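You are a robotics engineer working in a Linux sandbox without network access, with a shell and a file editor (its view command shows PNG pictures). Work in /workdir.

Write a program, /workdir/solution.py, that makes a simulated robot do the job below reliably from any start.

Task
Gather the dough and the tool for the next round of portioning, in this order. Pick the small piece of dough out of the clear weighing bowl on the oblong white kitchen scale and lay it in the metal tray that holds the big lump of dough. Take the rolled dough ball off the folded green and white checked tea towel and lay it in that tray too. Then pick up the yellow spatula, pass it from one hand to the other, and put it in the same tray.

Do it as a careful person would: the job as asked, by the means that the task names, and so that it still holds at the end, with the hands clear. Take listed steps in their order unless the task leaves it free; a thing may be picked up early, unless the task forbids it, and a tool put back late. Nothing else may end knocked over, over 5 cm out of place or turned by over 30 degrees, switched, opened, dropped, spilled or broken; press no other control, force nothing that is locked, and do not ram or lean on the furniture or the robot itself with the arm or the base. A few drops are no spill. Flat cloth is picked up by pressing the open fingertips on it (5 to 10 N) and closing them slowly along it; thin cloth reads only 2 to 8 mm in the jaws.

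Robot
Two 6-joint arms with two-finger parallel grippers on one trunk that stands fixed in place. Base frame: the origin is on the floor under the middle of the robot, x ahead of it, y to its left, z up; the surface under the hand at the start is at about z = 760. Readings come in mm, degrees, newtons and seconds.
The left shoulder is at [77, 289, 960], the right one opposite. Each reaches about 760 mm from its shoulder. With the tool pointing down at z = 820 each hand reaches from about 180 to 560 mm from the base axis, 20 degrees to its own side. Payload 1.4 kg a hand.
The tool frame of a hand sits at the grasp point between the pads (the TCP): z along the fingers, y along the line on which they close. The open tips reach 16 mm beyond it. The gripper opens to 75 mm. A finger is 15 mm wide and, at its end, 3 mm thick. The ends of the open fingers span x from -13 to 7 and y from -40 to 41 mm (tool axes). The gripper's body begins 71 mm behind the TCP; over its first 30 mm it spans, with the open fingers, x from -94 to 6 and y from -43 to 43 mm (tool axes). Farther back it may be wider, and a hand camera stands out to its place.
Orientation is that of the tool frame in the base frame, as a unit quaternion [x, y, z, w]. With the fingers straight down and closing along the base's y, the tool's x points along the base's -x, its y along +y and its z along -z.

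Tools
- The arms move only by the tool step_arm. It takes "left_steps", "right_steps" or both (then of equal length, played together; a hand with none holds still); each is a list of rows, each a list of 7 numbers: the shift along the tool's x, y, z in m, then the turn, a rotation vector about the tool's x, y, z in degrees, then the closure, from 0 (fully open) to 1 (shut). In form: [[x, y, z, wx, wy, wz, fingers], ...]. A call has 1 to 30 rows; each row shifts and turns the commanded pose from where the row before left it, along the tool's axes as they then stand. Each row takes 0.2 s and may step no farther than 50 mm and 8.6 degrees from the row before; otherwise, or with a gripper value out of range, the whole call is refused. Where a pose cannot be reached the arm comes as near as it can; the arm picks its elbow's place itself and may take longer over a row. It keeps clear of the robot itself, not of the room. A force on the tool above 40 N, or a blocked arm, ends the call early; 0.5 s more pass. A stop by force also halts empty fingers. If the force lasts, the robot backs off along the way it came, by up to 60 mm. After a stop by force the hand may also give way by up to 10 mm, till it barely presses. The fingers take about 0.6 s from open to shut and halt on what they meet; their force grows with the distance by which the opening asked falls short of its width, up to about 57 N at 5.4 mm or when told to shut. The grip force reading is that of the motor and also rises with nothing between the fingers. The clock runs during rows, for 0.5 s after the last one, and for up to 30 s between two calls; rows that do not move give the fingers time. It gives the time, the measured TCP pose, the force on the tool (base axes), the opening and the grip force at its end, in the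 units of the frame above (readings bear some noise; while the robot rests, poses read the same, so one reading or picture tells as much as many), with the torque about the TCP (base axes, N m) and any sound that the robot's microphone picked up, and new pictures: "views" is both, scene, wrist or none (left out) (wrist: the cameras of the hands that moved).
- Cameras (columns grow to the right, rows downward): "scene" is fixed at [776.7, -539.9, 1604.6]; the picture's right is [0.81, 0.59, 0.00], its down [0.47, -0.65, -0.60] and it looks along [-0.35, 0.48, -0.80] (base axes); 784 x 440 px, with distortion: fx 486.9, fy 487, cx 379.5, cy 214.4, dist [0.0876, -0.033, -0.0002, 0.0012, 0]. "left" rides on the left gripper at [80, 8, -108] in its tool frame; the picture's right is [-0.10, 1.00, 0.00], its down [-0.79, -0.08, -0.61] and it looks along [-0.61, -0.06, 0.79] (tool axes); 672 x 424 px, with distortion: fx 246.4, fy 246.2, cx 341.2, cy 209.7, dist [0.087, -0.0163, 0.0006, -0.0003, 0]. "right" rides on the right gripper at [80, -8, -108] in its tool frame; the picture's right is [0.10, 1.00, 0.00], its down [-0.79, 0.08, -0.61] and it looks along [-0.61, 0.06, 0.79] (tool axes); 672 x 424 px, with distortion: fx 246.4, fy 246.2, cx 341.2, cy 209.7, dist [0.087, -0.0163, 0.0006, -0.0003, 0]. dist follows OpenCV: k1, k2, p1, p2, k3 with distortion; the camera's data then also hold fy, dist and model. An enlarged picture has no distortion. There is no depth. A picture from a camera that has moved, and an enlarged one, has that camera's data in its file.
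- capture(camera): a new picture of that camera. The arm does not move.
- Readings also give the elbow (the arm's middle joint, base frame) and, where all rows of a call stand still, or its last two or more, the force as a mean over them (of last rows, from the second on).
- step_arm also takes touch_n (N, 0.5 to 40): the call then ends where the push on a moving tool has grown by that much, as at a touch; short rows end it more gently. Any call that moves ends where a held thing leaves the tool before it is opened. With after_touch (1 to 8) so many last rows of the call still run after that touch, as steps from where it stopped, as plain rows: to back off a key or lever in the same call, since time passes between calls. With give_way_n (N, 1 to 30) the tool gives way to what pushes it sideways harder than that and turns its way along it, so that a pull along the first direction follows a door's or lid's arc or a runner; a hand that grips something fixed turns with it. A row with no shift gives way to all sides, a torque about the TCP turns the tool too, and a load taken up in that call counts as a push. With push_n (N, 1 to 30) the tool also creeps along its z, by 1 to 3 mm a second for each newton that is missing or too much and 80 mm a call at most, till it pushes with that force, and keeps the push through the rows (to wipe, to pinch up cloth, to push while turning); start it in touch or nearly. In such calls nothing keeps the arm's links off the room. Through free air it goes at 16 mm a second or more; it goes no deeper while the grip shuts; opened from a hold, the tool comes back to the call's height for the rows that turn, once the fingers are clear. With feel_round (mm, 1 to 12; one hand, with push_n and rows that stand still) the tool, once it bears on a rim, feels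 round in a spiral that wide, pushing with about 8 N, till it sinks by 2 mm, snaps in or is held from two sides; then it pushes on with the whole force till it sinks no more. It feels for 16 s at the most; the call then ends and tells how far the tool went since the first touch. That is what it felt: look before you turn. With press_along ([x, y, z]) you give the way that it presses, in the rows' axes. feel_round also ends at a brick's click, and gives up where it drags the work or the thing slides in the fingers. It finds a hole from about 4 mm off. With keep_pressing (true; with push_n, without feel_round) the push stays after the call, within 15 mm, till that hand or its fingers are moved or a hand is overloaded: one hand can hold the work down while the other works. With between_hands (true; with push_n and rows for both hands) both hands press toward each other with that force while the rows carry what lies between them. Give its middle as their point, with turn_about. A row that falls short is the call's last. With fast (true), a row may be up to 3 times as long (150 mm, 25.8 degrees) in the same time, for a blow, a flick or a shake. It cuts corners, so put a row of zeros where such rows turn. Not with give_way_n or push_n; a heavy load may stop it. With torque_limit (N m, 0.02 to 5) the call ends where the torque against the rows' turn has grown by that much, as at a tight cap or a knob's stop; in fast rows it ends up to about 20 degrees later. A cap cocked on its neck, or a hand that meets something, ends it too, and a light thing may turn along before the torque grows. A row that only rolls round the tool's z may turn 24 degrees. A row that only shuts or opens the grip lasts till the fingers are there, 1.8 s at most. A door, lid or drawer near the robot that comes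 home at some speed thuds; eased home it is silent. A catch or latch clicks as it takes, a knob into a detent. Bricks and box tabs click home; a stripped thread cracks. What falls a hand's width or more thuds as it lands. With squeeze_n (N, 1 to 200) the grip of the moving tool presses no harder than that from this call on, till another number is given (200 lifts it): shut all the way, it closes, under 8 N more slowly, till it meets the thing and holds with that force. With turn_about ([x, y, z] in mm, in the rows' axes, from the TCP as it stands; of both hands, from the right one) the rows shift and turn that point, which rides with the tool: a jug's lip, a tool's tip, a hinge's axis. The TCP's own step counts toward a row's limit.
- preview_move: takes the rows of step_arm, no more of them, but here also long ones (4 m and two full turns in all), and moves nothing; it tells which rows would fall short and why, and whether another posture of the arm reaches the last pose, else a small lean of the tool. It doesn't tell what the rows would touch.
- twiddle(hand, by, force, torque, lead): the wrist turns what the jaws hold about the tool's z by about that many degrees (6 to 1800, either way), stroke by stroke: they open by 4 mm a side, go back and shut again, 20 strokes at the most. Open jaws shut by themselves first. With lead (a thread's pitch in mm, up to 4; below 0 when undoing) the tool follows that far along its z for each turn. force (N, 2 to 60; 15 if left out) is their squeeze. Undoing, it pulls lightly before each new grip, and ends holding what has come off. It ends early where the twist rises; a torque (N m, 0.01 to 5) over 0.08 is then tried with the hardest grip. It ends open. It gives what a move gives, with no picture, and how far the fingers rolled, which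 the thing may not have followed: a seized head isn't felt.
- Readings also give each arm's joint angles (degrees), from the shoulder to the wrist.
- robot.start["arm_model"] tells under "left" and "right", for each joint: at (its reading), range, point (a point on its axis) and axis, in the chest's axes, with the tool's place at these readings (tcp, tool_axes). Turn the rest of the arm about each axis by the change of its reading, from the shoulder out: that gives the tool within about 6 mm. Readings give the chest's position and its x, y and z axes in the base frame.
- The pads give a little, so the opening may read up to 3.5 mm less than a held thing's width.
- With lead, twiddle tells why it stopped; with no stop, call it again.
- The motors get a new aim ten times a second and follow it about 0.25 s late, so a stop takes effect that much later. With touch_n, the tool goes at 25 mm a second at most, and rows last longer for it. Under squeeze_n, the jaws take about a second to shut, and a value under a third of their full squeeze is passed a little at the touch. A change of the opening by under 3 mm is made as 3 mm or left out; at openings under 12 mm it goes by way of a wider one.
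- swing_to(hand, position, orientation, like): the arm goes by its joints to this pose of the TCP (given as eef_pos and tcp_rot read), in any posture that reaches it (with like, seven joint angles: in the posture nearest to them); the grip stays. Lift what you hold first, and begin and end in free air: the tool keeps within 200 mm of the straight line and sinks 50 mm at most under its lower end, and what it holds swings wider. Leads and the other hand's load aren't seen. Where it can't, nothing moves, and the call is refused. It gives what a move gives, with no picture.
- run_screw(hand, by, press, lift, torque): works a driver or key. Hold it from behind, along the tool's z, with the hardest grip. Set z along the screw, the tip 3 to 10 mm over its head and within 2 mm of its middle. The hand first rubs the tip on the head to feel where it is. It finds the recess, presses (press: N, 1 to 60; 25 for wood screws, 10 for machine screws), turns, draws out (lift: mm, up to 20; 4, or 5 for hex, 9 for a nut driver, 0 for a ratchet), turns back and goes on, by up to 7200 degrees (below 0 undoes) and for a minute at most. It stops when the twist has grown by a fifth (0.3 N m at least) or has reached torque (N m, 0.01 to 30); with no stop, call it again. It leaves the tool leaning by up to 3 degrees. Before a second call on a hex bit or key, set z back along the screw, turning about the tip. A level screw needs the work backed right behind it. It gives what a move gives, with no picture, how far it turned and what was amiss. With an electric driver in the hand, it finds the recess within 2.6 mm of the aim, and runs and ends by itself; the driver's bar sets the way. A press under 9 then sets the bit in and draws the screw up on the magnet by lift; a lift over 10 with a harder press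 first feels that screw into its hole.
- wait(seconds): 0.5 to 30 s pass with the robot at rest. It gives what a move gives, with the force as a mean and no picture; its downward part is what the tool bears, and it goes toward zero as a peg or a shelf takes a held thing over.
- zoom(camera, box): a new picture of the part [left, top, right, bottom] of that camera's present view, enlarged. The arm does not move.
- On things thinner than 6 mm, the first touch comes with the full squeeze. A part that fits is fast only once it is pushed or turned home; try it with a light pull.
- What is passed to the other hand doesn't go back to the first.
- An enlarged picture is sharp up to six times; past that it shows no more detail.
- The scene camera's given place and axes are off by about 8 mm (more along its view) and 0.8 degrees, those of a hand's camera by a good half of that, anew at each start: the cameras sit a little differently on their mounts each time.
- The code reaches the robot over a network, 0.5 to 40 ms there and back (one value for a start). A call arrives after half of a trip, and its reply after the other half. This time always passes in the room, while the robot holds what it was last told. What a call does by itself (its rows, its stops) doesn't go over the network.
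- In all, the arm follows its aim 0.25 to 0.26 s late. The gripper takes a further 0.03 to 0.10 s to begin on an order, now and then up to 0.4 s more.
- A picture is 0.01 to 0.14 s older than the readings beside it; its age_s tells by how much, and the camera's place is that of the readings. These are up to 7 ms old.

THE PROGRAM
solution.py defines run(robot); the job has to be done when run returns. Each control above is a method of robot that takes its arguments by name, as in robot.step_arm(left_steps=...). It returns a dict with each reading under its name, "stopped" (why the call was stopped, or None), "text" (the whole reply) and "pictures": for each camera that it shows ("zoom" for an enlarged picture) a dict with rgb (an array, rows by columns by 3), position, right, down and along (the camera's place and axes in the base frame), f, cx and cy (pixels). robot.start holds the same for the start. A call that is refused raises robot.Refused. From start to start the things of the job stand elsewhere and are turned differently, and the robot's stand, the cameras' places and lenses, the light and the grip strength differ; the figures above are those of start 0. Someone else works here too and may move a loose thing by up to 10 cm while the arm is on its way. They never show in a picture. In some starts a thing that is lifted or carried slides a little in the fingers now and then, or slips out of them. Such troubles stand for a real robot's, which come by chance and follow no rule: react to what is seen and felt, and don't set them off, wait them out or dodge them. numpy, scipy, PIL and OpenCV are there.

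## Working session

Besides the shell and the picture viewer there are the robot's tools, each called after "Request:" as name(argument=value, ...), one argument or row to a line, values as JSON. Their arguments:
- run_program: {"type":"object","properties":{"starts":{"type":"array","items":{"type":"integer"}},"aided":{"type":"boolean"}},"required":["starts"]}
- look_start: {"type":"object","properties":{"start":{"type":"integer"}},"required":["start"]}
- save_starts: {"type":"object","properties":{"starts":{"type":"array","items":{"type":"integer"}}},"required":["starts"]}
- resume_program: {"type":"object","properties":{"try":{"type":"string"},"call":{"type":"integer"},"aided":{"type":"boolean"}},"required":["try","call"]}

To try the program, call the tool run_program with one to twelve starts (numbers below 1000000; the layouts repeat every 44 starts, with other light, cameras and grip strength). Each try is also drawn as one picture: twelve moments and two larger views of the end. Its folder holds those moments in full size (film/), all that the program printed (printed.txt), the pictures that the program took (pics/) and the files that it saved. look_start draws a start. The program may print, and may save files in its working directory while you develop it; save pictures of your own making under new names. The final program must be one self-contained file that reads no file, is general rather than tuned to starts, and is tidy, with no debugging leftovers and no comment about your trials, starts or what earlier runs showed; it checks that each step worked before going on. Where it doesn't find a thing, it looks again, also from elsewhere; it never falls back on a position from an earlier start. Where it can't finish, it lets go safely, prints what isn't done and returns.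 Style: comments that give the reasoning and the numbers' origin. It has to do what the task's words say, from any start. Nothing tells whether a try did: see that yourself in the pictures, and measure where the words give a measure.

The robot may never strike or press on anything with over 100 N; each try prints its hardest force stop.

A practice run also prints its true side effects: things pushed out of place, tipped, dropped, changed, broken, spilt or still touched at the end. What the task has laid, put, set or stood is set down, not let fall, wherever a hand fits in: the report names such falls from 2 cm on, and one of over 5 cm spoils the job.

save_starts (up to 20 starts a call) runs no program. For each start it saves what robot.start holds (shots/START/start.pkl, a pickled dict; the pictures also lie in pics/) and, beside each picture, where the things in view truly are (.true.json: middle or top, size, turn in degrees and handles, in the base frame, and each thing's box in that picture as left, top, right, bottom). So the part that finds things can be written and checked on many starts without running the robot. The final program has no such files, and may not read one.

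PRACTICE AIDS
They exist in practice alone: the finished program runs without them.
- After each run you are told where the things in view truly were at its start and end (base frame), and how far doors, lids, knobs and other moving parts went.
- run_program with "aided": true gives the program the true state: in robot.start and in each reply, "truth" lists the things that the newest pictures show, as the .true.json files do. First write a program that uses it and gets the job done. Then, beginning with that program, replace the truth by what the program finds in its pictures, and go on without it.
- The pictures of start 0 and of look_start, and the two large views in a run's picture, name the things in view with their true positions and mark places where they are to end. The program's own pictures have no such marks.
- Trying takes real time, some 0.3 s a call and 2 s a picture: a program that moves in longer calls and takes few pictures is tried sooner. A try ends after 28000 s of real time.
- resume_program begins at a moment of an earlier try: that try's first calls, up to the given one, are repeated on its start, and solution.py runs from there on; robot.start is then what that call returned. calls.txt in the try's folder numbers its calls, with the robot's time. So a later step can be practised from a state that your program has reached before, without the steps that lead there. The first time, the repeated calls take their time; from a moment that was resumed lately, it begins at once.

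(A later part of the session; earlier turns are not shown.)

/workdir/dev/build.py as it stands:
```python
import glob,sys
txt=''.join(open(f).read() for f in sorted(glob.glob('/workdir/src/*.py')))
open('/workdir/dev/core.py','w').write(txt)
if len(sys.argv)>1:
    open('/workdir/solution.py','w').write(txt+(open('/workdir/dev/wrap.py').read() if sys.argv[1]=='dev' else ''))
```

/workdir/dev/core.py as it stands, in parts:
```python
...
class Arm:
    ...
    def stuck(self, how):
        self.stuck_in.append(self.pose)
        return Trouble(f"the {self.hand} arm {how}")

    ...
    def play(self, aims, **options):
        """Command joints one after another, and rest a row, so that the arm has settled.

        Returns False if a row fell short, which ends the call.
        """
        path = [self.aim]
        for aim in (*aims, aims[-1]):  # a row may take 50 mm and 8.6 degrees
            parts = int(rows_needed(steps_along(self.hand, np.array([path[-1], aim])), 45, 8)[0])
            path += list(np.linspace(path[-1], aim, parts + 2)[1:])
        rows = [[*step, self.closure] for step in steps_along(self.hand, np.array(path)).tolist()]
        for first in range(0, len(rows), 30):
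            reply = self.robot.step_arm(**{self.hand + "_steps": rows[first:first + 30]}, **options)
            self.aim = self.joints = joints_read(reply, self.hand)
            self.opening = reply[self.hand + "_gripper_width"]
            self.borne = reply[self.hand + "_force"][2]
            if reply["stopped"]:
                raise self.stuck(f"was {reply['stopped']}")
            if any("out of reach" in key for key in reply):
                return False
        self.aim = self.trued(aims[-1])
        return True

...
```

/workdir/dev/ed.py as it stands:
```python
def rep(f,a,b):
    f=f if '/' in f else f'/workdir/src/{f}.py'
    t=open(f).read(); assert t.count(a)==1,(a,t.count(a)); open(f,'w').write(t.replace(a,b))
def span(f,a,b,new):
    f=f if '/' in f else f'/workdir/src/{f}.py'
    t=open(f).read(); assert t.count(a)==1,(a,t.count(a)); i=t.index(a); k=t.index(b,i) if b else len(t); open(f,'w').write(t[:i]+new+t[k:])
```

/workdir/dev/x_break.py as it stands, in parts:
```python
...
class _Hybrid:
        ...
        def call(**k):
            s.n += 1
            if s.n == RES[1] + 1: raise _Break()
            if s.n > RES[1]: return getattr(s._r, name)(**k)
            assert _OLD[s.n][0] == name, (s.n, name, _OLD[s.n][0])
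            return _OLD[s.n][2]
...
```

```bash
cd /workdir; sed -n 214,275p runs/054_start277/log.txt | grep -v "plan_dough_place\|fit tray" | cut -c1-200
```

```text
[111] look ('scene', 40, 28) (0.3s)
[111] spot scene True [210.9  -2.9 763.1] yaw -49.4 x.z -0.01 y.z -0.00 err [4.9 3.1 0.1] true yaw -50.0 (0.1s)
[111] plan_pass left give [-1.   0.  12.5] take [40.5 -0.  -8.6] meet [500. 120. 930.] (0.7s)
[112]    step l 28 rows -> [211.5 -14.7 886. ] F [-2.1  3.8 -1.4] w 75.0 gf 0.0 
[112] go       miss [0.9 0.7 1. ] (0.0s)
[112] travel left [211.4  -3.6 885.6] tilt 1 q [-64.  27.  92.  59.   1.  10.] miss [0.9 0.7 1. ] (0.0s)
[113]    step l 4 rows -> [211.4 -14.8 885.8] F [-1.4  3.1 -0.2] w 36.0 gf 0.0 
[115]    capture left
[115] follow_spatula left [206.3  -1.7 762.2] yaw -48.9 x.z -0.01 y.z -0.00 err [ 0.3  4.3 -0.8] true yaw -50.0 change [ 3.9  2.7 -0.8] [-0.  -0.3  0.5] (0.0s)
[115] spot left True [206.3  -1.7 762.2] yaw -48.9 x.z -0.01 y.z -0.00 err [ 0.3  4.3 -0.8] true yaw -50.0 (0.0s)
[116]    step l 11 rows -> [204.4 -12.5 839.2] F [0.4 0.  0.9] w 36.0 gf 0.0 
[116] go       miss [-1.3  1.3  0.5] (0.0s)
[118]    capture left
[118] follow_spatula left [207.6  -2.6 762.6] yaw -49.2 x.z -0.01 y.z 0.00 err [ 1.6  3.4 -0.4] true yaw -50.0 change [-1.6 -0.3  0.4] [ 0.1  0.1 -0.3] (0.0s)
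[118] spot left True [207.6  -2.6 762.6] yaw -49.2 x.z -0.01 y.z 0.00 err [ 1.6  3.4 -0.4] true yaw -50.0 (0.0s)
[119]    step l 9 rows -> [206.  -12.3 801.2] F [1.5 0.2 1.1] w 36.0 gf 0.0 
[119] go       miss [-0.8  1.7 -0.5] (0.0s)
[121]    capture left
[121] follow_spatula left None (0.3s)
[121] spot left False [207.6  -2.6 762.6] yaw -49.2 x.z -0.01 y.z 0.00 err [-10.4  85.4  -0.4] true yaw -51.0 (0.4s)
[122]    step l 13 rows -> [205.5 -12.1 778.1] F [-2.1  2.4  6.8] w 36.0 gf 0.1 
[122] go       miss [-0.3  1.7  6.7] (0.0s)
[123]    step l 4 rows -> [204.8 -14.4 778. ] F [ 1.2 -0.4  6.6] w 0.0 gf 2.6 
[124]    step l 4 rows -> [201.4 -18.5 778.4] F [-1.3 -1.1  7. ] w 35.6 gf 0.0 
[125]    step l 8 rows -> [204.2 -18.6 798.3] F [-1.1 -0.4 -1.7] w 36.0 gf 0.0 
[125] go       miss [ 2.1 -0.6 -5. ] (0.0s)
[126]    step l 6 rows -> [206.9 -21.1 826.9] F [ 0.   0.5 -1.4] w 36.0 gf 0.1 
[126] go       miss [ 2.3 -1.4 -2.2] (0.0s)
[127]    step l 29 rows -> [ 224.6  461.4 1018.6] F [ 0.5 -1.4 -2.4] w 36.0 gf 0.1 
[127] go       miss [ 0.2 -1.   1.3] (0.0s)
[127] travel left [ 223.  463. 1020.] tilt 0 q [43.  1. 95. 84.  1. -3.] miss [ 0.2 -1.   1.3] (0.1s)
[128]    step l 4 rows -> [ 224.7  461.5 1018.9] F [ 0.1 -0.6 -2.3] w 75.0 gf 0.1 
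[128] withdraw  (0.1s)
[129]    capture scene
[129] look ('scene', 40, 28) (0.3s)
[129] spot scene True [222.5 -84.1 763.1] yaw -49.8 x.z -0.01 y.z -0.00 err [4.5 4.9 0.1] true yaw -50.0 (0.1s)
[129] plan_pass left give [-1.   0.  12.5] take [40.5 -0.  -8.6] meet [500. 120. 930.] (1.2s)
[130]    step l 30 rows -> [218.9 -89.4 887.8] F [-0.4  3.   0. ] w 75.0 gf 0.1 
[131]    step l 2 rows -> [218.9 -89.5 887.9] F [-1.1  2.6  0.3] w 75.0 gf 0.0 
[131] go       miss [1.  0.6 1.3] (0.0s)
[131] travel left [220.4 -78.5 885.6] tilt 1 q [-67.  44.  64.  69.   1.  13.] miss [1.  0.6 1.3] (0.0s)
[132]    step l 4 rows -> [218.8 -89.6 887.9] F [-1.1  3.  -0.4] w 36.0 gf 0.1 
[134]    capture left
[134] follow_spatula left [220.  -85.1 761.4] yaw -49.5 x.z -0.00 y.z 0.00 err [ 2.   3.9 -1.6] true yaw -50.0 change [ 0.8  2.6 -1.7] [ 0.1 -0.5  0.3] (0.0s)
[134] spot left True [220.  -85.1 761.4] yaw -49.5 x.z -0.00 y.z 0.00 err [ 2.   3.9 -1.6] true yaw -50.0 (0.0s)
[135]    step l 11 rows -> [216.1 -91.8 840.1] F [0.5 0.2 1.7] w 36.0 gf 0.1 
[135] go       miss [0.3 2.5 0.3] (0.0s)
[137]    capture left
[137] follow_spatula left [220.3 -85.4 761.4] yaw -49.8 x.z 0.00 y.z -0.00 err [ 2.3  3.6 -1.6] true yaw -50.0 change [-0.4 -0.  -0. ] [-0.  -0.4 -0.3] (0.0s)
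[137] spot left True [220.3 -85.4 761.4] yaw -49.8 x.z 0.00 y.z -0.00 err [ 2.3  3.6 -1.6] true yaw -50.0 (0.0s)
[138]    step l 10 rows -> [216.5 -94.2 802.5] F [-1.1  3.7  0.2] w 36.0 gf 0.0 
[138] go       miss [-0.6  2.1  0.2] (0.0s)
[140]    capture left
[140] follow_spatula left [220.2 -85.8 762.5] yaw -49.9 x.z -0.00 y.z 0.00 err [ 2.2  3.2 -0.5] true yaw -50.0 change [-0.3  0.3  1.2] [ 0.2  0.3 -0.1] (0.0s)
[140] spot left True [220.2 -85.8 762.5] yaw -49.9 x.z -0.00 y.z 0.00 err [ 2.2  3.2 -0.5] true yaw -50.0 (0.0s)
[141]    step l 13 rows -> [218.3 -97.3 779.8] F [ 1.8 -3.4  4.4] w 36.0 gf 0.1 
[141] go       miss [0.6 1.7 6.5] (0.0s)
[142]    step l 4 rows -> [218.  -98.6 779.5] F [-3.8  7.3  5. ] w 10.8 gf 27.5 
[143]    step l 5 rows -> [218.8 -99.1 781.6] F [-0.9 -0.4 -1.9] w 10.8 gf 32.7 
[143] go       miss [ 0.5 -0.3 -5.9] (0.0s)
[144]    step l 7 rows -> [ 234.3 -101.4  780.7] F [-2.8  3.7  0.4] w 10.8 gf 32.5 
[144] go       miss [-0.8 -2.9 -1.3] (0.0s)
```

```bash
cd /workdir/dev; cat > /tmp/e.py <<'EOF'
from ed import *
rep('f_move','''            if reply["stopped"]:
                raise self.stuck(f"was {reply['stopped']}")
            if any("out of reach" in key for key in reply):
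                return False
''','''            # Dough that yields to closing fingers is reported as lost; the camera will tell.
            stop = reply["stopped"]
            if stop and not ("squeeze_n" in options and "left the tool" in stop):
                raise self.stuck(f"was {stop}")
            if stop or any("out of reach" in key for key in reply):
                return False
''')
rep('f_move','''        Returns False if a row fell short, which ends the call.
''','''        Returns False if the call ended early without a mishap, as when a row fell short.
''')
EOF
PYTHONPATH=. python /tmp/e.py; cd ..; python dev/build.py dev
```

```text
(no output)
```

Request:
run_program(
  starts=[288,289,290,291,292,293,294,295,296,297,298,299],
  aided=true,
)

```text
start 288: the program ran to its end; ended at 367 s after 199 calls; force stops 2, the hardest at 40 N; side effects: none; picture: runs/055_start288/film.png
truly, at the start (base frame, mm): dough piece middle [643.0, -336.0, 812.0]; work tray top [608.0, -81.0, 763.0], turned -86.0 degrees; dough ball middle [380.0, -230.0, 786.0]; spatula middle [273.0, 120.0, 763.0], turned -68.0 degrees; work tray middle [608.0, -81.0, 774.0], turned -86.0 degrees; folded tea towel middle [355.0, -205.0, 768.0], turned -90.0 degrees; dough ball middle [514.0, 148.0, 773.0]; scale zero button middle [532.0, -328.0, 787.0], slid to -0.0 (shut 0.0, open 2.0); dough ball middle [574.0, 97.0, 774.0]; dough ball middle [561.0, 145.0, 774.0]; scale power button middle [604.0, -277.0, 787.0], slid to -0.0 (shut 0.0, open 2.0); dough piece middle [617.0, -97.0, 773.0]; dough ball middle [561.0, 195.0, 772.0]; dough piece middle [601.0, -21.0, 770.0]; dough piece middle [637.0, -125.0, 771.0]; dough piece middle [647.0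, -100.0, 772.0]
truly, at the end (base frame, mm): dough piece middle [520.0, -177.0, 772.0]; work tray top [608.0, -81.0, 763.0], turned -86.0 degrees; dough ball middle [509.0, -125.0, 773.0]; spatula middle [556.0, -90.0, 766.0], turned 110.0 degrees; work tray middle [608.0, -81.0, 774.0], turned -86.0 degrees; folded tea towel middle [355.0, -205.0, 768.0], turned -90.0 degrees; scale zero button middle [532.0, -328.0, 787.0], slid to -0.0 (shut 0.0, open 2.0); dough ball middle [550.0, 334.0, 774.0]
truly, parts that move: scale zero button slides from 0 (shut) to 2 (open) mm: -0 at the start, -0 to -0 on the way, -0 at the end; scale power button slides from 0 (shut) to 2 (open) mm: -0 at the start, -0 to -0 on the way, -0 at the end; round scale tare button slides from 0 (shut) to 2 (open) mm: -0 at the start, -0 to -0 on the way, -0 at the end; round scale power button slides from 0 (shut) to 2 (open) mm: -0 at the start, -0 to -0 on the way, -0 at the end
the piece of dough: the right arm was stopped in row 3 (right hand): the force on the tool passed its limit at 40 N (the readings are from after the stop); the commanded pose is now the measured one
the piece of dough: the right arm was stopped in row 10 (right hand): the force on the tool passed its limit at 40 N (the readings are from after the stop); the commanded pose is now the measured one
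the piece of dough: the right arm is held up 15 mm short

start 289: the program ran to its end; ended at 501 s after 240 calls; force stops 0; side effects: none; picture: runs/055_start289/film.png
truly, at the start (base frame, mm): dough piece middle [727.0, 182.0, 812.0]; work tray top [523.0, 337.0, 763.0], turned -41.0 degrees; dough ball middle [467.0, 71.0, 786.0]; spatula middle [244.0, 180.0, 763.0], turned -23.0 degrees; work tray middle [523.0, 337.0, 774.0], turned -41.0 degrees; dough ball middle [294.0, 432.0, 773.0]; dough ball middle [330.0, 464.0, 774.0]; dough ball middle [372.0, 439.0, 774.0]; dough ball middle [294.0, 499.0, 772.0]; dough ball middle [263.0, 530.0, 774.0]; dough ball middle [358.0, 497.0, 772.0]; tray of dough balls middle [276.0, 524.0, 774.0], turned -42.0 degrees; dough ball middle [403.0, 474.0, 773.0]; dough ball middle [326.0, 533.0, 773.0]; dough piece middle [475.0, 374.0, 770.0]; dough ball middle [227.0, 567.0, 773.0]
truly, at the end (base frame, mm): dough piece middle [580.0, 260.0, 771.0]; work tray top [523.0, 337.0, 763.0], turned -41.0 degrees; dough ball middle [469.0, 244.0, 773.0]; spatula middle [468.0, 310.0, 766.0], turned -43.0 degrees; work tray middle [523.0, 337.0, 774.0], turned -41.0 degrees; dough ball middle [263.0, 530.0, 774.0]; dough ball middle [294.0, 432.0, 773.0]; dough ball middle [294.0, 499.0, 772.0]; dough ball middle [227.0, 567.0, 773.0]; tray of dough balls middle [276.0, 524.0, 774.0], turned -42.0 degrees; dough ball middle [330.0, 464.0, 774.0]; dough ball middle [282.0, 569.0, 773.0]; dough ball middle [326.0, 533.0, 773.0]; dough ball middle [188.0, 590.0, 774.0]; dough ball middle [249.0, 595.0, 772.0]; dough ball middle [358.0, 497.0, 772.0]
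truly, parts that move: scale zero button slides from 0 (shut) to 2 (open) mm: -0 at the start, -0 to -0 on the way, -0 at the end; scale power button slides from 0 (shut) to 2 (open) mm: -0 at the start, -0 to -0 on the way, -0 at the end; round scale power button slides from 0 (shut) to 2 (open) mm: -0 at the start, -0 to -0 on the way, -0 at the end; round scale tare button slides from 0 (shut) to 2 (open) mm: -0 at the start, -0 to -0 on the way, -0 at the end
the dough ball: it isn't in the left hand any more

start 290: the program ran to its end; ended at 401 s after 203 calls; force stops 0; side effects: none; picture: runs/055_start290/film.png
truly, at the start (base frame, mm): dough piece middle [643.0, -336.0, 812.0]; work tray top [608.0, -81.0, 763.0], turned -86.0 degrees; dough ball middle [380.0, -230.0, 786.0]; spatula middle [232.0, 36.0, 763.0], turned 45.0 degrees; work tray middle [608.0, -81.0, 774.0], turned -86.0 degrees; folded tea towel middle [355.0, -205.0, 768.0], turned -90.0 degrees; dough ball middle [514.0, 147.0, 773.0]; dough ball middle [562.0, 144.0, 774.0]; dough ball middle [574.0, 97.0, 774.0]; scale zero button middle [532.0, -329.0, 787.0], slid to -0.0 (shut 0.0, open 2.0); dough ball middle [561.0, 195.0, 772.0]; dough ball middle [561.0, 239.0, 774.0]; dough piece middle [601.0, -21.0, 770.0]; tray of dough balls middle [566.0, 225.0, 774.0], turned -87.0 degrees; dough ball middle [604.0, 148.0, 772.0]; scale power button middle [604.0, -277.0, 787.0], slid to -0.0 (shut 0.0, open 2.0)
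truly, at the end (base frame, mm): dough piece middle [512.0, -161.0, 772.0]; work tray top [608.0, -81.0, 763.0], turned -86.0 degrees; dough ball middle [509.0, -100.0, 773.0]; spatula middle [566.0, -72.0, 766.0], turned 103.0 degrees; work tray middle [608.0, -81.0, 774.0], turned -86.0 degrees; folded tea towel middle [355.0, -205.0, 768.0], turned -90.0 degrees; scale zero button middle [532.0, -329.0, 787.0], slid to -0.0 (shut 0.0, open 2.0); weighing bowl middle [626.0, -380.0, 833.0], turned -147.0 degrees
truly, parts that move: scale zero button slides from 0 (shut) to 2 (open) mm: -0 at the start, -0 to -0 on the way, -0 at the end; scale power button slides from 0 (shut) to 2 (open) mm: -0 at the start, -0 to -0 on the way, -0 at the end; round scale tare button slides from 0 (shut) to 2 (open) mm: -0 at the start, -0 to -0 on the way, -0 at the end; round scale power button slides from 0 (shut) to 2 (open) mm: -0 at the start, -0 to -0 on the way, -0 at the end
the piece of dough: it isn't in the right hand any more

start 291: the program ran to its end; ended at 378 s after 204 calls; force stops 0; side effects: none; picture: runs/055_start291/film.png
truly, at the start (base frame, mm): dough piece middle [643.0, -336.0, 812.0]; work tray top [608.0, -81.0, 763.0], turned -86.0 degrees; dough ball middle [380.0, -230.0, 786.0]; spatula middle [250.0, 83.0, 763.0], turned -110.0 degrees; work tray middle [608.0, -81.0, 774.0], turned -86.0 degrees; folded tea towel middle [355.0, -205.0, 768.0], turned -90.0 degrees; dough ball middle [514.0, 147.0, 773.0]; scale zero button middle [532.0, -329.0, 787.0], slid to -0.0 (shut 0.0, open 2.0); dough ball middle [562.0, 144.0, 774.0]; dough ball middle [574.0, 97.0, 774.0]; dough ball middle [561.0, 195.0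, 772.0]; dough ball middle [561.0, 239.0, 774.0]; tray of dough balls middle [566.0, 225.0, 774.0], turned -87.0 degrees; scale power button middle [604.0, -277.0, 787.0], slid to -0.0 (shut 0.0, open 2.0); dough ball middle [604.0, 148.0, 772.0]; dough ball middle [562.0, 291.0, 773.0]
truly, at the end (base frame, mm): dough piece middle [593.0, -171.0, 771.0]; work tray top [608.0, -81.0, 763.0], turned -86.0 degrees; dough ball middle [575.0, -61.0, 773.0]; spatula middle [519.0, -69.0, 766.0], turned 91.0 degrees; work tray middle [608.0, -81.0, 774.0], turned -86.0 degrees; folded tea towel middle [355.0, -206.0, 768.0], turned -90.0 degrees; scale zero button middle [532.0, -329.0, 787.0], slid to -0.0 (shut 0.0, open 2.0); dough ball middle [550.0, 334.0, 774.0]; weighing bowl middle [622.0, -379.0, 833.0], turned -144.0 degrees; dough ball middle [562.0, 291.0, 773.0]
truly, parts that move: scale zero button slides from 0 (shut) to 2 (open) mm: -0 at the start, -0 to -0 on the way, -0 at the end; scale power button slides from 0 (shut) to 2 (open) mm: -0 at the start, -0 to -0 on the way, -0 at the end; round scale tare button slides from 0 (shut) to 2 (open) mm: -0 at the start, -0 to -0 on the way, -0 at the end; round scale power button slides from 0 (shut) to 2 (open) mm: -0 at the start, -0 to -0 on the way, -0 at the end
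the dough ball: it isn't in the right hand any more

start 292: the program ran to its end; ended at 398 s after 189 calls; force stops 0; side effects: none; picture: runs/055_start292/film.png
truly, at the start (base frame, mm): dough piece middle [643.0, -436.0, 812.0]; work tray top [608.0, -181.0, 763.0], turned -86.0 degrees; dough ball middle [380.0, -330.0, 786.0]; spatula middle [280.0, 13.0, 763.0], turned -144.0 degrees; work tray middle [608.0, -181.0, 774.0], turned -86.0 degrees; folded tea towel middle [355.0, -305.0, 768.0], turned -90.0 degrees; dough ball middle [514.0, 47.0, 773.0]; dough ball middle [562.0, 44.0, 774.0]; dough ball middle [574.0, -3.0, 774.0]; scale zero button middle [532.0, -429.0, 787.0], slid to -0.0 (shut 0.0, open 2.0); dough ball middle [561.0, 95.0, 772.0]; dough ball middle [561.0, 139.0, 774.0]; tray of dough balls middle [566.0, 125.0, 774.0], turned -87.0 degrees; dough ball middle [604.0, 48.0, 772.0]; scale power button middle [603.0, -377.0, 787.0], slid to -0.0 (shut 0.0, open 2.0); dough ball middle [562.0, 191.0, 773.0]
truly, at the end (base frame, mm): dough piece middle [522.0, -287.0, 771.0]; work tray top [608.0, -181.0, 763.0], turned -86.0 degrees; dough ball middle [510.0, -186.0, 773.0]; spatula middle [554.0, -164.0, 766.0], turned 106.0 degrees; work tray middle [608.0, -181.0, 774.0], turned -86.0 degrees; folded tea towel middle [355.0, -305.0, 768.0], turned -90.0 degrees; scale zero button middle [532.0, -429.0, 787.0], slid to -0.0 (shut 0.0, open 2.0); weighing bowl middle [623.0, -476.0, 833.0], turned -143.0 degrees; kitchen scale middle [604.0, -454.0, 780.0], turned -144.0 degrees
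truly, parts that move: scale zero button slides from 0 (shut) to 2 (open) mm: -0 at the start, -0 to -0 on the way, -0 at the end; scale power button slides from 0 (shut) to 2 (open) mm: -0 at the start, -0 to -0 on the way, -0 at the end; round scale tare button slides from 0 (shut) to 2 (open) mm: -0 at the start, -0 to -0 on the way, -0 at the end; round scale power button slides from 0 (shut) to 2 (open) mm: -0 at the start, -0 to -0 on the way, -0 at the end

start 293: the program ran to its end; ended at 312 s after 157 calls; force stops 0; side effects: none; picture: runs/055_start293/film.png
truly, at the start (base frame, mm): dough piece middle [643.0, -386.0, 812.0]; work tray top [608.0, -131.0, 763.0], turned -86.0 degrees; dough ball middle [380.0, -280.0, 786.0]; spatula middle [320.0, -7.0, 763.0], turned -51.0 degrees; work tray middle [608.0, -131.0, 774.0], turned -86.0 degrees; folded tea towel middle [355.0, -255.0, 768.0], turned -90.0 degrees; scale zero button middle [532.0, -379.0, 787.0], slid to -0.0 (shut 0.0, open 2.0); dough ball middle [514.0, 97.0, 773.0]; scale power button middle [603.0, -327.0, 787.0], slid to -0.0 (shut 0.0, open 2.0); dough ball middle [562.0, 94.0, 774.0]; dough ball middle [574.0, 47.0, 774.0]; dough ball middle [561.0, 145.0, 772.0]; dough piece middle [617.0, -147.0, 773.0]; dough ball middle [561.0, 189.0, 774.0]; dough piece middle [637.0, -176.0, 771.0]; weighing bowl middle [622.0, -429.0, 833.0], turned -144.0 degrees
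truly, at the end (base frame, mm): dough piece middle [511.0, -226.0, 771.0]; work tray top [608.0, -131.0, 763.0], turned -86.0 degrees; dough ball middle [507.0, -149.0, 773.0]; spatula middle [552.0, -121.0, 766.0], turned 109.0 degrees; work tray middle [608.0, -131.0, 774.0], turned -86.0 degrees; folded tea towel middle [355.0, -255.0, 768.0], turned -90.0 degrees; scale zero button middle [532.0, -379.0, 787.0], slid to -0.0 (shut 0.0, open 2.0); dough ball middle [550.0, 284.0, 774.0]; weighing bowl middle [622.0, -429.0, 833.0], turned -145.0 degrees
truly, parts that move: scale zero button slides from 0 (shut) to 2 (open) mm: -0 at the start, -0 to -0 on the way, -0 at the end; scale power button slides from 0 (shut) to 2 (open) mm: -0 at the start, -0 to -0 on the way, -0 at the end; round scale tare button slides from 0 (shut) to 2 (open) mm: -0 at the start, -0 to -0 on the way, -0 at the end; round scale power button slides from 0 (shut) to 2 (open) mm: -0 at the start, -0 to -0 on the way, -0 at the end

start 294: the program ran to its end; ended at 339 s after 172 calls; force stops 0; side effects: none; picture: runs/055_start294/film.png
truly, at the start (base frame, mm): dough piece middle [643.0, -336.0, 812.0]; work tray top [608.0, -81.0, 763.0], turned -86.0 degrees; dough ball middle [380.0, -230.0, 786.0]; spatula middle [263.0, 48.0, 763.0], turned 33.0 degrees; work tray middle [608.0, -81.0, 774.0], turned -86.0 degrees; folded tea towel middle [355.0, -205.0, 768.0], turned -90.0 degrees; dough ball middle [514.0, 147.0, 773.0]; scale zero button middle [532.0, -329.0, 787.0], slid to -0.0 (shut 0.0, open 2.0); dough ball middle [574.0, 97.0, 774.0]; dough ball middle [562.0, 144.0, 774.0]; dough ball middle [561.0, 195.0, 772.0]; scale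 power button middle [604.0, -277.0, 787.0], slid to -0.0 (shut 0.0, open 2.0); dough piece middle [601.0, -21.0, 770.0]; dough ball middle [561.0, 239.0, 774.0]; dough piece middle [617.0, -97.0, 773.0]; dough ball middle [604.0, 148.0, 772.0]
truly, at the end (base frame, mm): dough piece middle [590.0, -169.0, 771.0]; work tray top [608.0, -81.0, 763.0], turned -86.0 degrees; dough ball middle [568.0, -65.0, 773.0]; spatula middle [516.0, -106.0, 766.0], turned -87.0 degrees; work tray middle [608.0, -81.0, 774.0], turned -86.0 degrees; folded tea towel middle [355.0, -205.0, 768.0], turned -90.0 degrees; scale zero button middle [532.0, -329.0, 787.0], slid to -0.0 (shut 0.0, open 2.0)
truly, parts that move: scale zero button slides from 0 (shut) to 2 (open) mm: -0 at the start, -0 to -0 on the way, -0 at the end; scale power button slides from 0 (shut) to 2 (open) mm: -0 at the start, -0 to -0 on the way, -0 at the end; round scale tare button slides from 0 (shut) to 2 (open) mm: -0 at the start, -0 to -0 on the way, -0 at the end; round scale power button slides from 0 (shut) to 2 (open) mm: -0 at the start, -0 to -0 on the way, -0 at the end

start 295: the program ran to its end; ended at 343 s after 177 calls; force stops 0; side effects: none; picture: runs/055_start295/film.png
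truly, at the start (base frame, mm): dough piece middle [643.0, -336.0, 812.0]; work tray top [608.0, -81.0, 763.0], turned -86.0 degrees; dough ball middle [380.0, -230.0, 786.0]; spatula middle [228.0, 46.0, 763.0], turned 61.0 degrees; work tray middle [608.0, -81.0, 774.0], turned -86.0 degrees; folded tea towel middle [355.0, -205.0, 768.0], turned -90.0 degrees; scale zero button middle [532.0, -329.0, 787.0], slid to -0.0 (shut 0.0, open 2.0); dough ball middle [514.0, 147.0, 773.0]; dough piece middle [617.0, -97.0, 773.0]; scale power button middle [604.0, -277.0, 787.0], slid to -0.0 (shut 0.0, open 2.0); dough piece middle [601.0, -21.0, 770.0]; dough ball middle [562.0, 144.0, 774.0]; dough ball middle [574.0, 97.0, 774.0]; dough piece middle [637.0, -126.0, 771.0]; dough ball middle [561.0, 195.0, 772.0]; dough piece middle [647.0, -100.0, 772.0]
truly, at the end (base frame, mm): dough piece middle [590.0, -164.0, 771.0]; work tray top [608.0, -81.0, 763.0], turned -86.0 degrees; dough ball middle [572.0, -106.0, 773.0]; spatula middle [515.0, -84.0, 766.0], turned 95.0 degrees; work tray middle [608.0, -81.0, 774.0], turned -86.0 degrees; folded tea towel middle [355.0, -205.0, 768.0], turned -90.0 degrees; scale zero button middle [532.0, -329.0, 787.0], slid to -0.0 (shut 0.0, open 2.0); weighing bowl middle [624.0, -380.0, 833.0], turned -145.0 degrees
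truly, parts that move: scale zero button slides from 0 (shut) to 2 (open) mm: -0 at the start, -0 to -0 on the way, -0 at the end; scale power button slides from 0 (shut) to 2 (open) mm: -0 at the start, -0 to -0 on the way, -0 at the end; round scale power button slides from 0 (shut) to 2 (open) mm: -0 at the start, -0 to -0 on the way, -0 at the end; round scale tare button slides from 0 (shut) to 2 (open) mm: -0 at the start, -0 to -0 on the way, -0 at the end

start 296: the program ran to its end; ended at 592 s after 270 calls; force stops 0; side effects: none; picture: runs/055_start296/film.png
truly, at the start (base frame, mm): dough piece middle [763.0, 218.0, 812.0]; work tray top [558.0, 373.0, 763.0], turned -41.0 degrees; dough ball middle [502.0, 106.0, 786.0]; spatula middle [247.0, 198.0, 763.0], turned 50.0 degrees; work tray middle [558.0, 373.0, 774.0], turned -41.0 degrees; dough ball middle [330.0, 468.0, 773.0]; dough ball middle [366.0, 499.0, 774.0]; dough ball middle [407.0, 474.0, 774.0]; dough ball middle [329.0, 535.0, 772.0]; folded tea towel middle [467.0, 106.0, 768.0], turned -45.0 degrees; dough ball middle [299.0, 566.0, 774.0]; tray of dough balls middle [311.0, 560.0, 774.0], turned -42.0 degrees; dough ball middle [393.0, 532.0, 772.0]; dough ball middle [438.0, 510.0, 773.0]; dough ball middle [361.0, 568.0, 773.0]; dough ball middle [263.0, 603.0, 773.0]
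truly, at the end (base frame, mm): dough piece middle [527.0, 274.0, 772.0]; work tray top [558.0, 373.0, 763.0], turned -41.0 degrees; dough ball middle [574.0, 255.0, 773.0]; spatula middle [511.0, 345.0, 766.0], turned 151.0 degrees; work tray middle [558.0, 373.0, 774.0], turned -41.0 degrees; dough ball middle [330.0, 468.0, 773.0]; dough ball middle [329.0, 535.0, 772.0]; dough ball middle [299.0, 566.0, 774.0]; dough ball middle [366.0, 499.0, 774.0]; tray of dough balls middle [311.0, 560.0, 774.0], turned -42.0 degrees; dough ball middle [263.0, 603.0, 773.0]; dough ball middle [318.0, 605.0, 773.0]; dough ball middle [224.0, 625.0, 774.0]; dough ball middle [361.0, 568.0, 773.0]; dough ball middle [407.0, 474.0, 774.0]; dough ball middle [393.0, 532.0, 772.0]
truly, parts that move: scale zero button slides from 0 (shut) to 2 (open) mm: -0 at the start, -0 to -0 on the way, -0 at the end; scale power button slides from 0 (shut) to 2 (open) mm: -0 at the start, -0 to -0 on the way, -0 at the end; round scale tare button slides from 0 (shut) to 2 (open) mm: -0 at the start, -0 to -0 on the way, -0 at the end; round scale power button slides from 0 (shut) to 2 (open) mm: -0 at the start, -0 to -0 on the way, -0 at the end
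the spatula: the right fingers missed the handle

start 297: the program ran to its end; ended at 330 s after 167 calls; force stops 0; side effects: none; picture: runs/055_start297/film.png
truly, at the start (base frame, mm): dough piece middle [643.0, -336.0, 812.0]; work tray top [608.0, -81.0, 763.0], turned -86.0 degrees; dough ball middle [380.0, -230.0, 786.0]; spatula middle [283.0, 17.0, 763.0], turned -22.0 degrees; work tray middle [608.0, -81.0, 774.0], turned -86.0 degrees; folded tea towel middle [355.0, -205.0, 768.0], turned -90.0 degrees; scale zero button middle [532.0, -328.0, 787.0], slid to -0.0 (shut 0.0, open 2.0); dough ball middle [514.0, 148.0, 773.0]; scale power button middle [604.0, -277.0, 787.0], slid to -0.0 (shut 0.0, open 2.0); dough piece middle [617.0, -97.0, 773.0]; dough piece middle [601.0, -21.0, 770.0]; dough ball middle [561.0, 145.0, 774.0]; dough ball middle [574.0, 97.0, 774.0]; dough piece middle [637.0, -125.0, 771.0]; dough ball middle [561.0, 195.0, 772.0]; dough piece middle [647.0, -100.0, 772.0]
truly, at the end (base frame, mm): dough piece middle [592.0, -171.0, 771.0]; work tray top [608.0, -81.0, 763.0], turned -86.0 degrees; dough ball middle [567.0, -64.0, 773.0]; spatula middle [514.0, -80.0, 766.0], turned -89.0 degrees; work tray middle [608.0, -81.0, 774.0], turned -86.0 degrees; folded tea towel middle [355.0, -205.0, 768.0], turned -90.0 degrees; scale zero button middle [532.0, -328.0, 787.0], slid to -0.0 (shut 0.0, open 2.0)
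truly, parts that move: scale zero button slides from 0 (shut) to 2 (open) mm: -0 at the start, -0 to -0 on the way, -0 at the end; scale power button slides from 0 (shut) to 2 (open) mm: -0 at the start, -0 to -0 on the way, -0 at the end; round scale tare button slides from 0 (shut) to 2 (open) mm: -0 at the start, -0 to -0 on the way, -0 at the end; round scale power button slides from 0 (shut) to 2 (open) mm: -0 at the start, -0 to -0 on the way, -0 at the end

start 298: the program ran to its end; ended at 361 s after 186 calls; force stops 0; side effects: none; picture: runs/055_start298/film.png
truly, at the start (base frame, mm): dough piece middle [288.0, -692.0, 812.0]; work tray top [443.0, -487.0, 763.0], turned -131.0 degrees; dough ball middle [177.0, -431.0, 786.0]; spatula middle [232.0, -179.0, 763.0], turned -48.0 degrees; work tray middle [443.0, -487.0, 774.0], turned -131.0 degrees; folded tea towel middle [177.0, -396.0, 768.0], turned -135.0 degrees; dough piece middle [480.0, -440.0, 770.0]; dough ball middle [538.0, -259.0, 773.0]; dough piece middle [439.0, -504.0, 773.0]; dough ball middle [545.0, -337.0, 774.0]; dough piece middle [432.0, -539.0, 771.0]; dough ball middle [570.0, -295.0, 774.0]; dough piece middle [457.0, -528.0, 772.0]; scale zero button middle [215.0, -609.0, 787.0], slid to -0.0 (shut 0.0, open 2.0); dough ball middle [580.0, -367.0, 773.0]; scale power button middle [302.0, -622.0, 787.0], slid to -0.0 (shut 0.0, open 2.0)
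truly, at the end (base frame, mm): dough piece middle [378.0, -531.0, 771.0]; work tray top [445.0, -488.0, 763.0], turned -131.0 degrees; dough ball middle [415.0, -464.0, 773.0]; spatula middle [379.0, -416.0, 766.0], turned 48.0 degrees; work tray middle [445.0, -488.0, 774.0], turned -131.0 degrees; folded tea towel middle [177.0, -396.0, 768.0], turned -135.0 degrees; scale zero button middle [215.0, -609.0, 787.0], slid to -0.0 (shut 0.0, open 2.0); scale power button middle [302.0, -622.0, 787.0], slid to -0.0 (shut 0.0, open 2.0); weighing bowl middle [243.0, -704.0, 833.0], turned 172.0 degrees; kitchen scale middle [248.0, -677.0, 780.0], turned 171.0 degrees; dough piece middle [440.0, -505.0, 773.0]; dough piece middle [434.0, -540.0, 771.0]; dough piece middle [458.0, -529.0, 772.0]; dough piece middle [449.0, -578.0, 770.0]; dough piece middle [482.0, -440.0, 770.0]; dough piece middle [471.0, -563.0, 771.0]
truly, parts that move: scale zero button slides from 0 (shut) to 2 (open) mm: -0 at the start, -0 to -0 on the way, -0 at the end; scale power button slides from 0 (shut) to 2 (open) mm: -0 at the start, -0 to -0 on the way, -0 at the end; round scale power button slides from 0 (shut) to 2 (open) mm: -0 at the start, -0 to -0 on the way, -0 at the end; round scale tare button slides from 0 (shut) to 2 (open) mm: -0 at the start, -0 to -0 on the way, -0 at the end

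start 299: the program ran to its end; ended at 473 s after 249 calls; force stops 0; side effects: none; picture: runs/055_start299/film.png
truly, at the start (base frame, mm): dough piece middle [693.0, -386.0, 812.0]; work tray top [658.0, -131.0, 763.0], turned -86.0 degrees; dough ball middle [430.0, -280.0, 786.0]; spatula middle [331.0, -48.0, 763.0], turned 169.0 degrees; work tray middle [658.0, -131.0, 774.0], turned -86.0 degrees; folded tea towel middle [405.0, -255.0, 768.0], turned -90.0 degrees; dough ball middle [564.0, 97.0, 773.0]; scale zero button middle [582.0, -379.0, 787.0], slid to -0.0 (shut 0.0, open 2.0); dough ball middle [612.0, 94.0, 774.0]; dough ball middle [611.0, 145.0, 772.0]; dough ball middle [624.0, 47.0, 774.0]; scale power button middle [653.0, -327.0, 787.0], slid to -0.0 (shut 0.0, open 2.0); dough ball middle [611.0, 189.0, 774.0]; tray of dough balls middle [616.0, 175.0, 774.0], turned -87.0 degrees; dough piece middle [667.0, -147.0, 773.0]; dough ball middle [654.0, 98.0, 772.0]
truly, at the end (base frame, mm): dough piece middle [638.0, -208.0, 772.0]; work tray top [659.0, -131.0, 763.0], turned -86.0 degrees; dough ball middle [627.0, -115.0, 773.0]; spatula middle [568.0, -134.0, 766.0], turned 92.0 degrees; work tray middle [659.0, -131.0, 774.0], turned -86.0 degrees; folded tea towel middle [405.0, -254.0, 768.0], turned -90.0 degrees; scale zero button middle [582.0, -379.0, 787.0], slid to -0.0 (shut 0.0, open 2.0)
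truly, parts that move: scale zero button slides from 0 (shut) to 2 (open) mm: -0 at the start, -0 to -0 on the way, -0 at the end; scale power button slides from 0 (shut) to 2 (open) mm: -0 at the start, -0 to -0 on the way, -0 at the end; round scale power button slides from 0 (shut) to 2 (open) mm: -0 at the start, -0 to -0 on the way, -0 at the end; round scale tare button slides from 0 (shut) to 2 (open) mm: -0 at the start, -0 to -0 on the way, -0 at the end
the piece of dough: it isn't in the right hand any more
```

```bash
cd /workdir; n=$(grep -n "passed its limit" runs/055_start288/log.txt | head -1 | cut -d: -f1); sed -n "$((n-28)),$((n+95))p" runs/055_start288/log.txt | grep -v "plan_dough_place\|fit tray\|(moved)\|grip inf\|capture" | cut -c1-190
```

```text
[34] spot the piece of dough right True mark 52 used True [ 653.8 -333.9  811.8] err [10.8  2.1 -0.2] size 15.0 slim 1.52 (0.0s)
[35]    step r 10 rows -> [ 645.6 -340.1  859.6] F [-2.3  0.3  0.9] w 37.8 gf 0.2 
[35] go       miss [2.2 0.2 2.2] (0.0s)
[37] spot the piece of dough right True mark 52 used True [ 652.  -333.   812.2] err [9.  3.  0.2] size 14.4 slim 1.54 (0.0s)
[38]    step r 11 rows -> [ 646.5 -339.3  833.7] F [-8.   1.5  2.7] w 37.8 gf 0.0 
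[38] go       miss [-3.4  1.4  4.1] (0.0s)
[39]    step r 5 rows -> [ 652.7 -341.5  834.4] F [-8.7  1.8  0.4] w 37.8 gf 0.1 
[39] go       miss [ 3.  -0.5  4.7] (0.0s)
[40]    step r 5 rows -> [ 654.6 -340.8  834.9] F [11.4 -3.6  3.6] w 37.8 gf 0.5 
[40] go       miss [4.5 0.2 5.1] (0.0s)
[40] settle right miss [4.5 0.2 5.1] rot [ 0.  -0.7  0.2] (0.1s)
[41]    step r 4 rows -> [ 655.3 -340.1  834.7] F [ 7.7 -2.2  2.9] w 26.1 gf 0.6 
[42]    step r 4 rows -> [ 655.2 -339.5  834.6] F [0.6 0.  1.4] w 21.4 gf 0.0 
[43]    step r 4 rows -> [ 655.3 -339.4  834.5] F [ 1.2 -1.3  1.9] w 18.7 gf 0.0 
[51] presses False 18.7 (0.0s)
[52]    step r 4 rows -> [ 655.2 -339.4  834.5] F [-0.4  0.   1.3] w 12.9 gf 1.0 
[53] presses True 12.9 (0.0s)
[55] follow_grip True [ 6.4  0.  12.4] err [ 7.   2.1 -2.1] (0.1s)
[56]    step r 12 rows -> [ 639.2 -339.1  877.6] F [ 7.4 -1.8 -1. ] w 12.9 gf 0.6 
[56] go       miss [-2.   0.3 -1.1] (0.0s)
[58] follow_grip True [ 5.8  0.  12.1] err [4.3 1.4 1.8] (0.1s)
[59]    step r 10 rows -> [ 640.6 -340.1  932.1] F [-13.8   2.4  -3.3] w 12.9 gf 0.4 
[59] go       miss [ 1.8 -1.4  4.7] (0.0s)
[60]    step r 20 rows -> [ 618.1 -336.   890.2] F [-14.2   1.8  -7.8] w 12.9 gf 0.1 stopped in row 3 (right hand): the force on the tool passed its limit at 40 N (the readings are from afte
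[60] withdraw  (0.0s)
[62] follow_grip True [ 5.3  0.  11.7] err [16.7 -0.1  9.2] (0.1s)
[63]    step r 8 rows -> [ 631.5 -337.7  974.4] F [0.2 0.8 1.2] w 12.9 gf 0.5 
[63] go       miss [14.5 -0.8 45.4] (0.0s)
[64]    step r 28 rows -> [ 609.3 -304.1  962.3] F [-2.6  1.3 -1.4] w 12.9 gf 0.4 stopped in row 10 (right hand): the force on the tool passed its limit at 40 N (the readings are from after 
[64] withdraw  (0.0s)
[66] follow_grip True [ 5.1  0.  11.6] err [15.2  0.8 10.2] (0.1s)
[67]    step r 24 rows -> [ 531.4 -181.1  843.1] F [4.8 0.3 0.7] w 12.9 gf 0.4 
[67] go       miss [ 8.  -0.9 11.8] (0.0s)
[67] travel right [ 522.2 -182.4  828.6] tilt 0 q [ 10.  53.  62.  60.   2. -55.] miss [ 8.  -0.9 11.8] (0.0s)
[68] look ('scene', 44, 36) (0.6s)
[70] follow_grip True [ 5.3  0.  11.7] err [ 1.3  3.7 -0.5] (0.1s)
[71]    step r 16 rows -> [ 541.8 -176.9  801.5] F [-1.1 -1.8  1.1] w 12.9 gf 0.5 
[71] go       miss [12.   1.3 10.5] (0.0s)
[72]    step r 8 rows -> [ 533.2 -180.   790.8] F [ 4.7  1.4 -0.9] w 12.9 gf 0.7 
[72] go       miss [ 3.7 -1.6  0.9] (0.0s)
[73]    step r 5 rows -> [ 537.8 -176.6  802.2] F [3.7 0.5 0.4] w 12.9 gf 0.1 
[73] go       miss [ 8.3  2.1 11.9] (0.0s)
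[73] withdraw  (0.0s)
[75] follow_grip True [ 5.7  0.  12. ] err [ 1.6  5.3 -0.2] (0.1s)
[76]    step r 7 rows -> [ 542.7 -177.3  846.3] F [-1.2  0.1 -2.4] w 12.9 gf 0.2 
[76] go       miss [ 4.9 -0.7 13.3] (0.0s)
[77]    step r 12 rows -> [ 528.4 -177.5  844.6] F [1.6 0.2 1.5] w 12.9 gf 0.0 
[77] go       miss [ 7.6  1.3 13.5] (0.0s)
[77] travel right [ 520.3 -181.3  829. ] tilt 0 q [ 12.  57.  55.  63.   2. -27.] miss [ 7.6  1.3 14.4] (0.1s)
[78] look ('scene', 42, 35) (0.6s)
[80] follow_grip True [ 5.1  0.  11.6] err [ 2.7  4.5 -0.4] (0.1s)
[81]    step r 17 rows -> [ 536.  -174.9  803.7] F [-7.  -2.1  0.2] w 12.9 gf 0.4 
[81] go       miss [ 5.4  0.6 14.3] (0.0s)
[82]    step r 7 rows -> [ 537.1 -174.4  803.9] F [-4.3 -0.8  0.3] w 12.9 gf 0.4 
[82] go       miss [ 6.6  1.  14.8] (0.0s)
[83]    step r 8 rows -> [ 532.2 -175.1  792.8] F [ 1.3 -0.6 -0.1] w 12.9 gf 0.7 
[83] go       miss [1.8 0.6 4.3] (0.0s)
[83] settle right miss [1.8 0.6 4.3] rot [ 0.2 -1.1 -0.2] (0.1s)
[84]    step r 4 rows -> [ 532.1 -174.8  792.8] F [2.1 0.1 0.1] w 46.0 gf 0.0 
[85]    step r 8 rows -> [ 538.4 -174.4  832.1] F [ 0.5  0.7 -1.5] w 46.0 gf 0.0 
[85] go       miss [ 6.3  0.9 13.5] (0.0s)
[86]    step r 8 rows -> [ 540.3 -174.   889.7] F [-11.2  -2.9  -2.8] w 46.0 gf 0.0 
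[86] go       miss [ 1.9  0.9 11.2] (0.0s)
[87]    step r 4 rows -> [ 542.2 -173.   891. ] F [-0.2  0.   1.8] w 74.9 gf 0.0 
[89] look ('right', 9, 0) (0.1s)
[90]    step r 25 rows -> [ 216.2 -487.5 1018.9] F [ 1.7 -1.5  1.4] w 74.9 gf 0.0 
[90] go       miss [-2.  -0.4  1.4] (0.0s)
[90] travel right [ 223. -463. 1020.] tilt 0 q [-50.  -1.  96.  79.   1.   4.] miss [-2.  -0.4  1.4] (0.0s)
[95] look ('scene', 46, 36) (0.6s)
[95] spot the piece of dough scene True mark None used False [ 521.2 -175.3  773.5] err [1.2 1.7 1.5] (0.0s)
[95] plan_pass left give [-1.   0.  12.5] take [33.5 -0.  -8.6] meet [ 350. -120.  930.] (1.0s)
[95] deliver the piece of dough done (11.3s)
[95] plan_dough_grip 2.4 left [ 374.9 -222.7  795.8] tilt 36 q [-57.  66.  49.  31.  -4.  -1.] radius 13.0 focus [0. 0. 0.] crowd 0.0 open 40 (0.1s)
[95] plan_dough_grip 0.1 right [ 377.5 -227.1  795. ] tilt 0 q [ 13.  29. 113.  33.   2.  -0.] radius 13.0 focus [0. 0. 0.] crowd 0.0 open 40 (0.1s)
[96]    step r 18 rows -> [ 373.2 -213.1 1017. ] F [-2.2 -1.  -0.6] w 74.9 gf 0.0 
[96] go       miss [4.3 2.1 6.6] (0.0s)
[96] travel right [ 369.1 -217.2 1010. ] tilt 0 q [14. 16. 79. 79.  2.  0.] miss [4.3 2.1 6.6] (0.0s)
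[98] look ('right', 29, 21) (0.3s)
[98] spot the dough ball right True mark 16 used True [ 379.5 -226.4  786. ] err [-0.5  3.6 -0. ] size 14.4 slim 1.07 (0.0s)
[98] plan_dough_grip 2.7 left [ 375.4 -223.2  796.2] tilt 36 q [-59.  68.  44.  35.   9.  17.] radius 13.9 focus [-5.2 -0.4  0. ] crowd 0.0 open 43 (0.1s)
[98] plan_dough_grip 0.1 right [ 379.5 -226.4  795.5] tilt 0 q [ 13.  29. 112.  33.   2.   0.] radius 13.9 focus [-5.2 -0.4  0. ] crowd 0.0 open 42 (0.1s)
[99]    step r 8 rows -> [ 383.  -224.1  912.2] F [-0.4  0.1  1.7] w 74.9 gf 0.1 
[99] go       miss [2.3 0.1 6.5] (0.0s)
[99] travel right [ 379.5 -226.4  905.5] tilt 0 q [12. 19. 99. 56.  2.  0.] miss [2.3 0.1 6.5] (0.0s)
[100]    step r 4 rows -> [ 381.4 -224.8  908.2] F [-2.6 -0.2 -0.9] w 41.7 gf 0.0 
[102] spot the dough ball right True mark 16 used True [ 379.5 -226.6  786. ] err [-0.5  3.4 -0. ] size 14.1 slim 1.09 (0.0s)
[103]    step r 11 rows -> [ 385.5 -222.1  866.2] F [-0.7  0.3  1.1] w 41.7 gf 0.1 
[103] go       miss [5.7 2.5 6.1] (0.0s)
[105] spot the dough ball right True mark 16 used True [ 379.5 -226.6  786. ] err [-0.5  3.4 -0. ] size 14.0 slim 1.09 (0.0s)
[106]    step r 11 rows -> [ 383.4 -223.7  828.1] F [-2.  -0.2  1.2] w 41.7 gf 0.0 
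[106] go       miss [3.6 0.  5.4] (0.0s)
```

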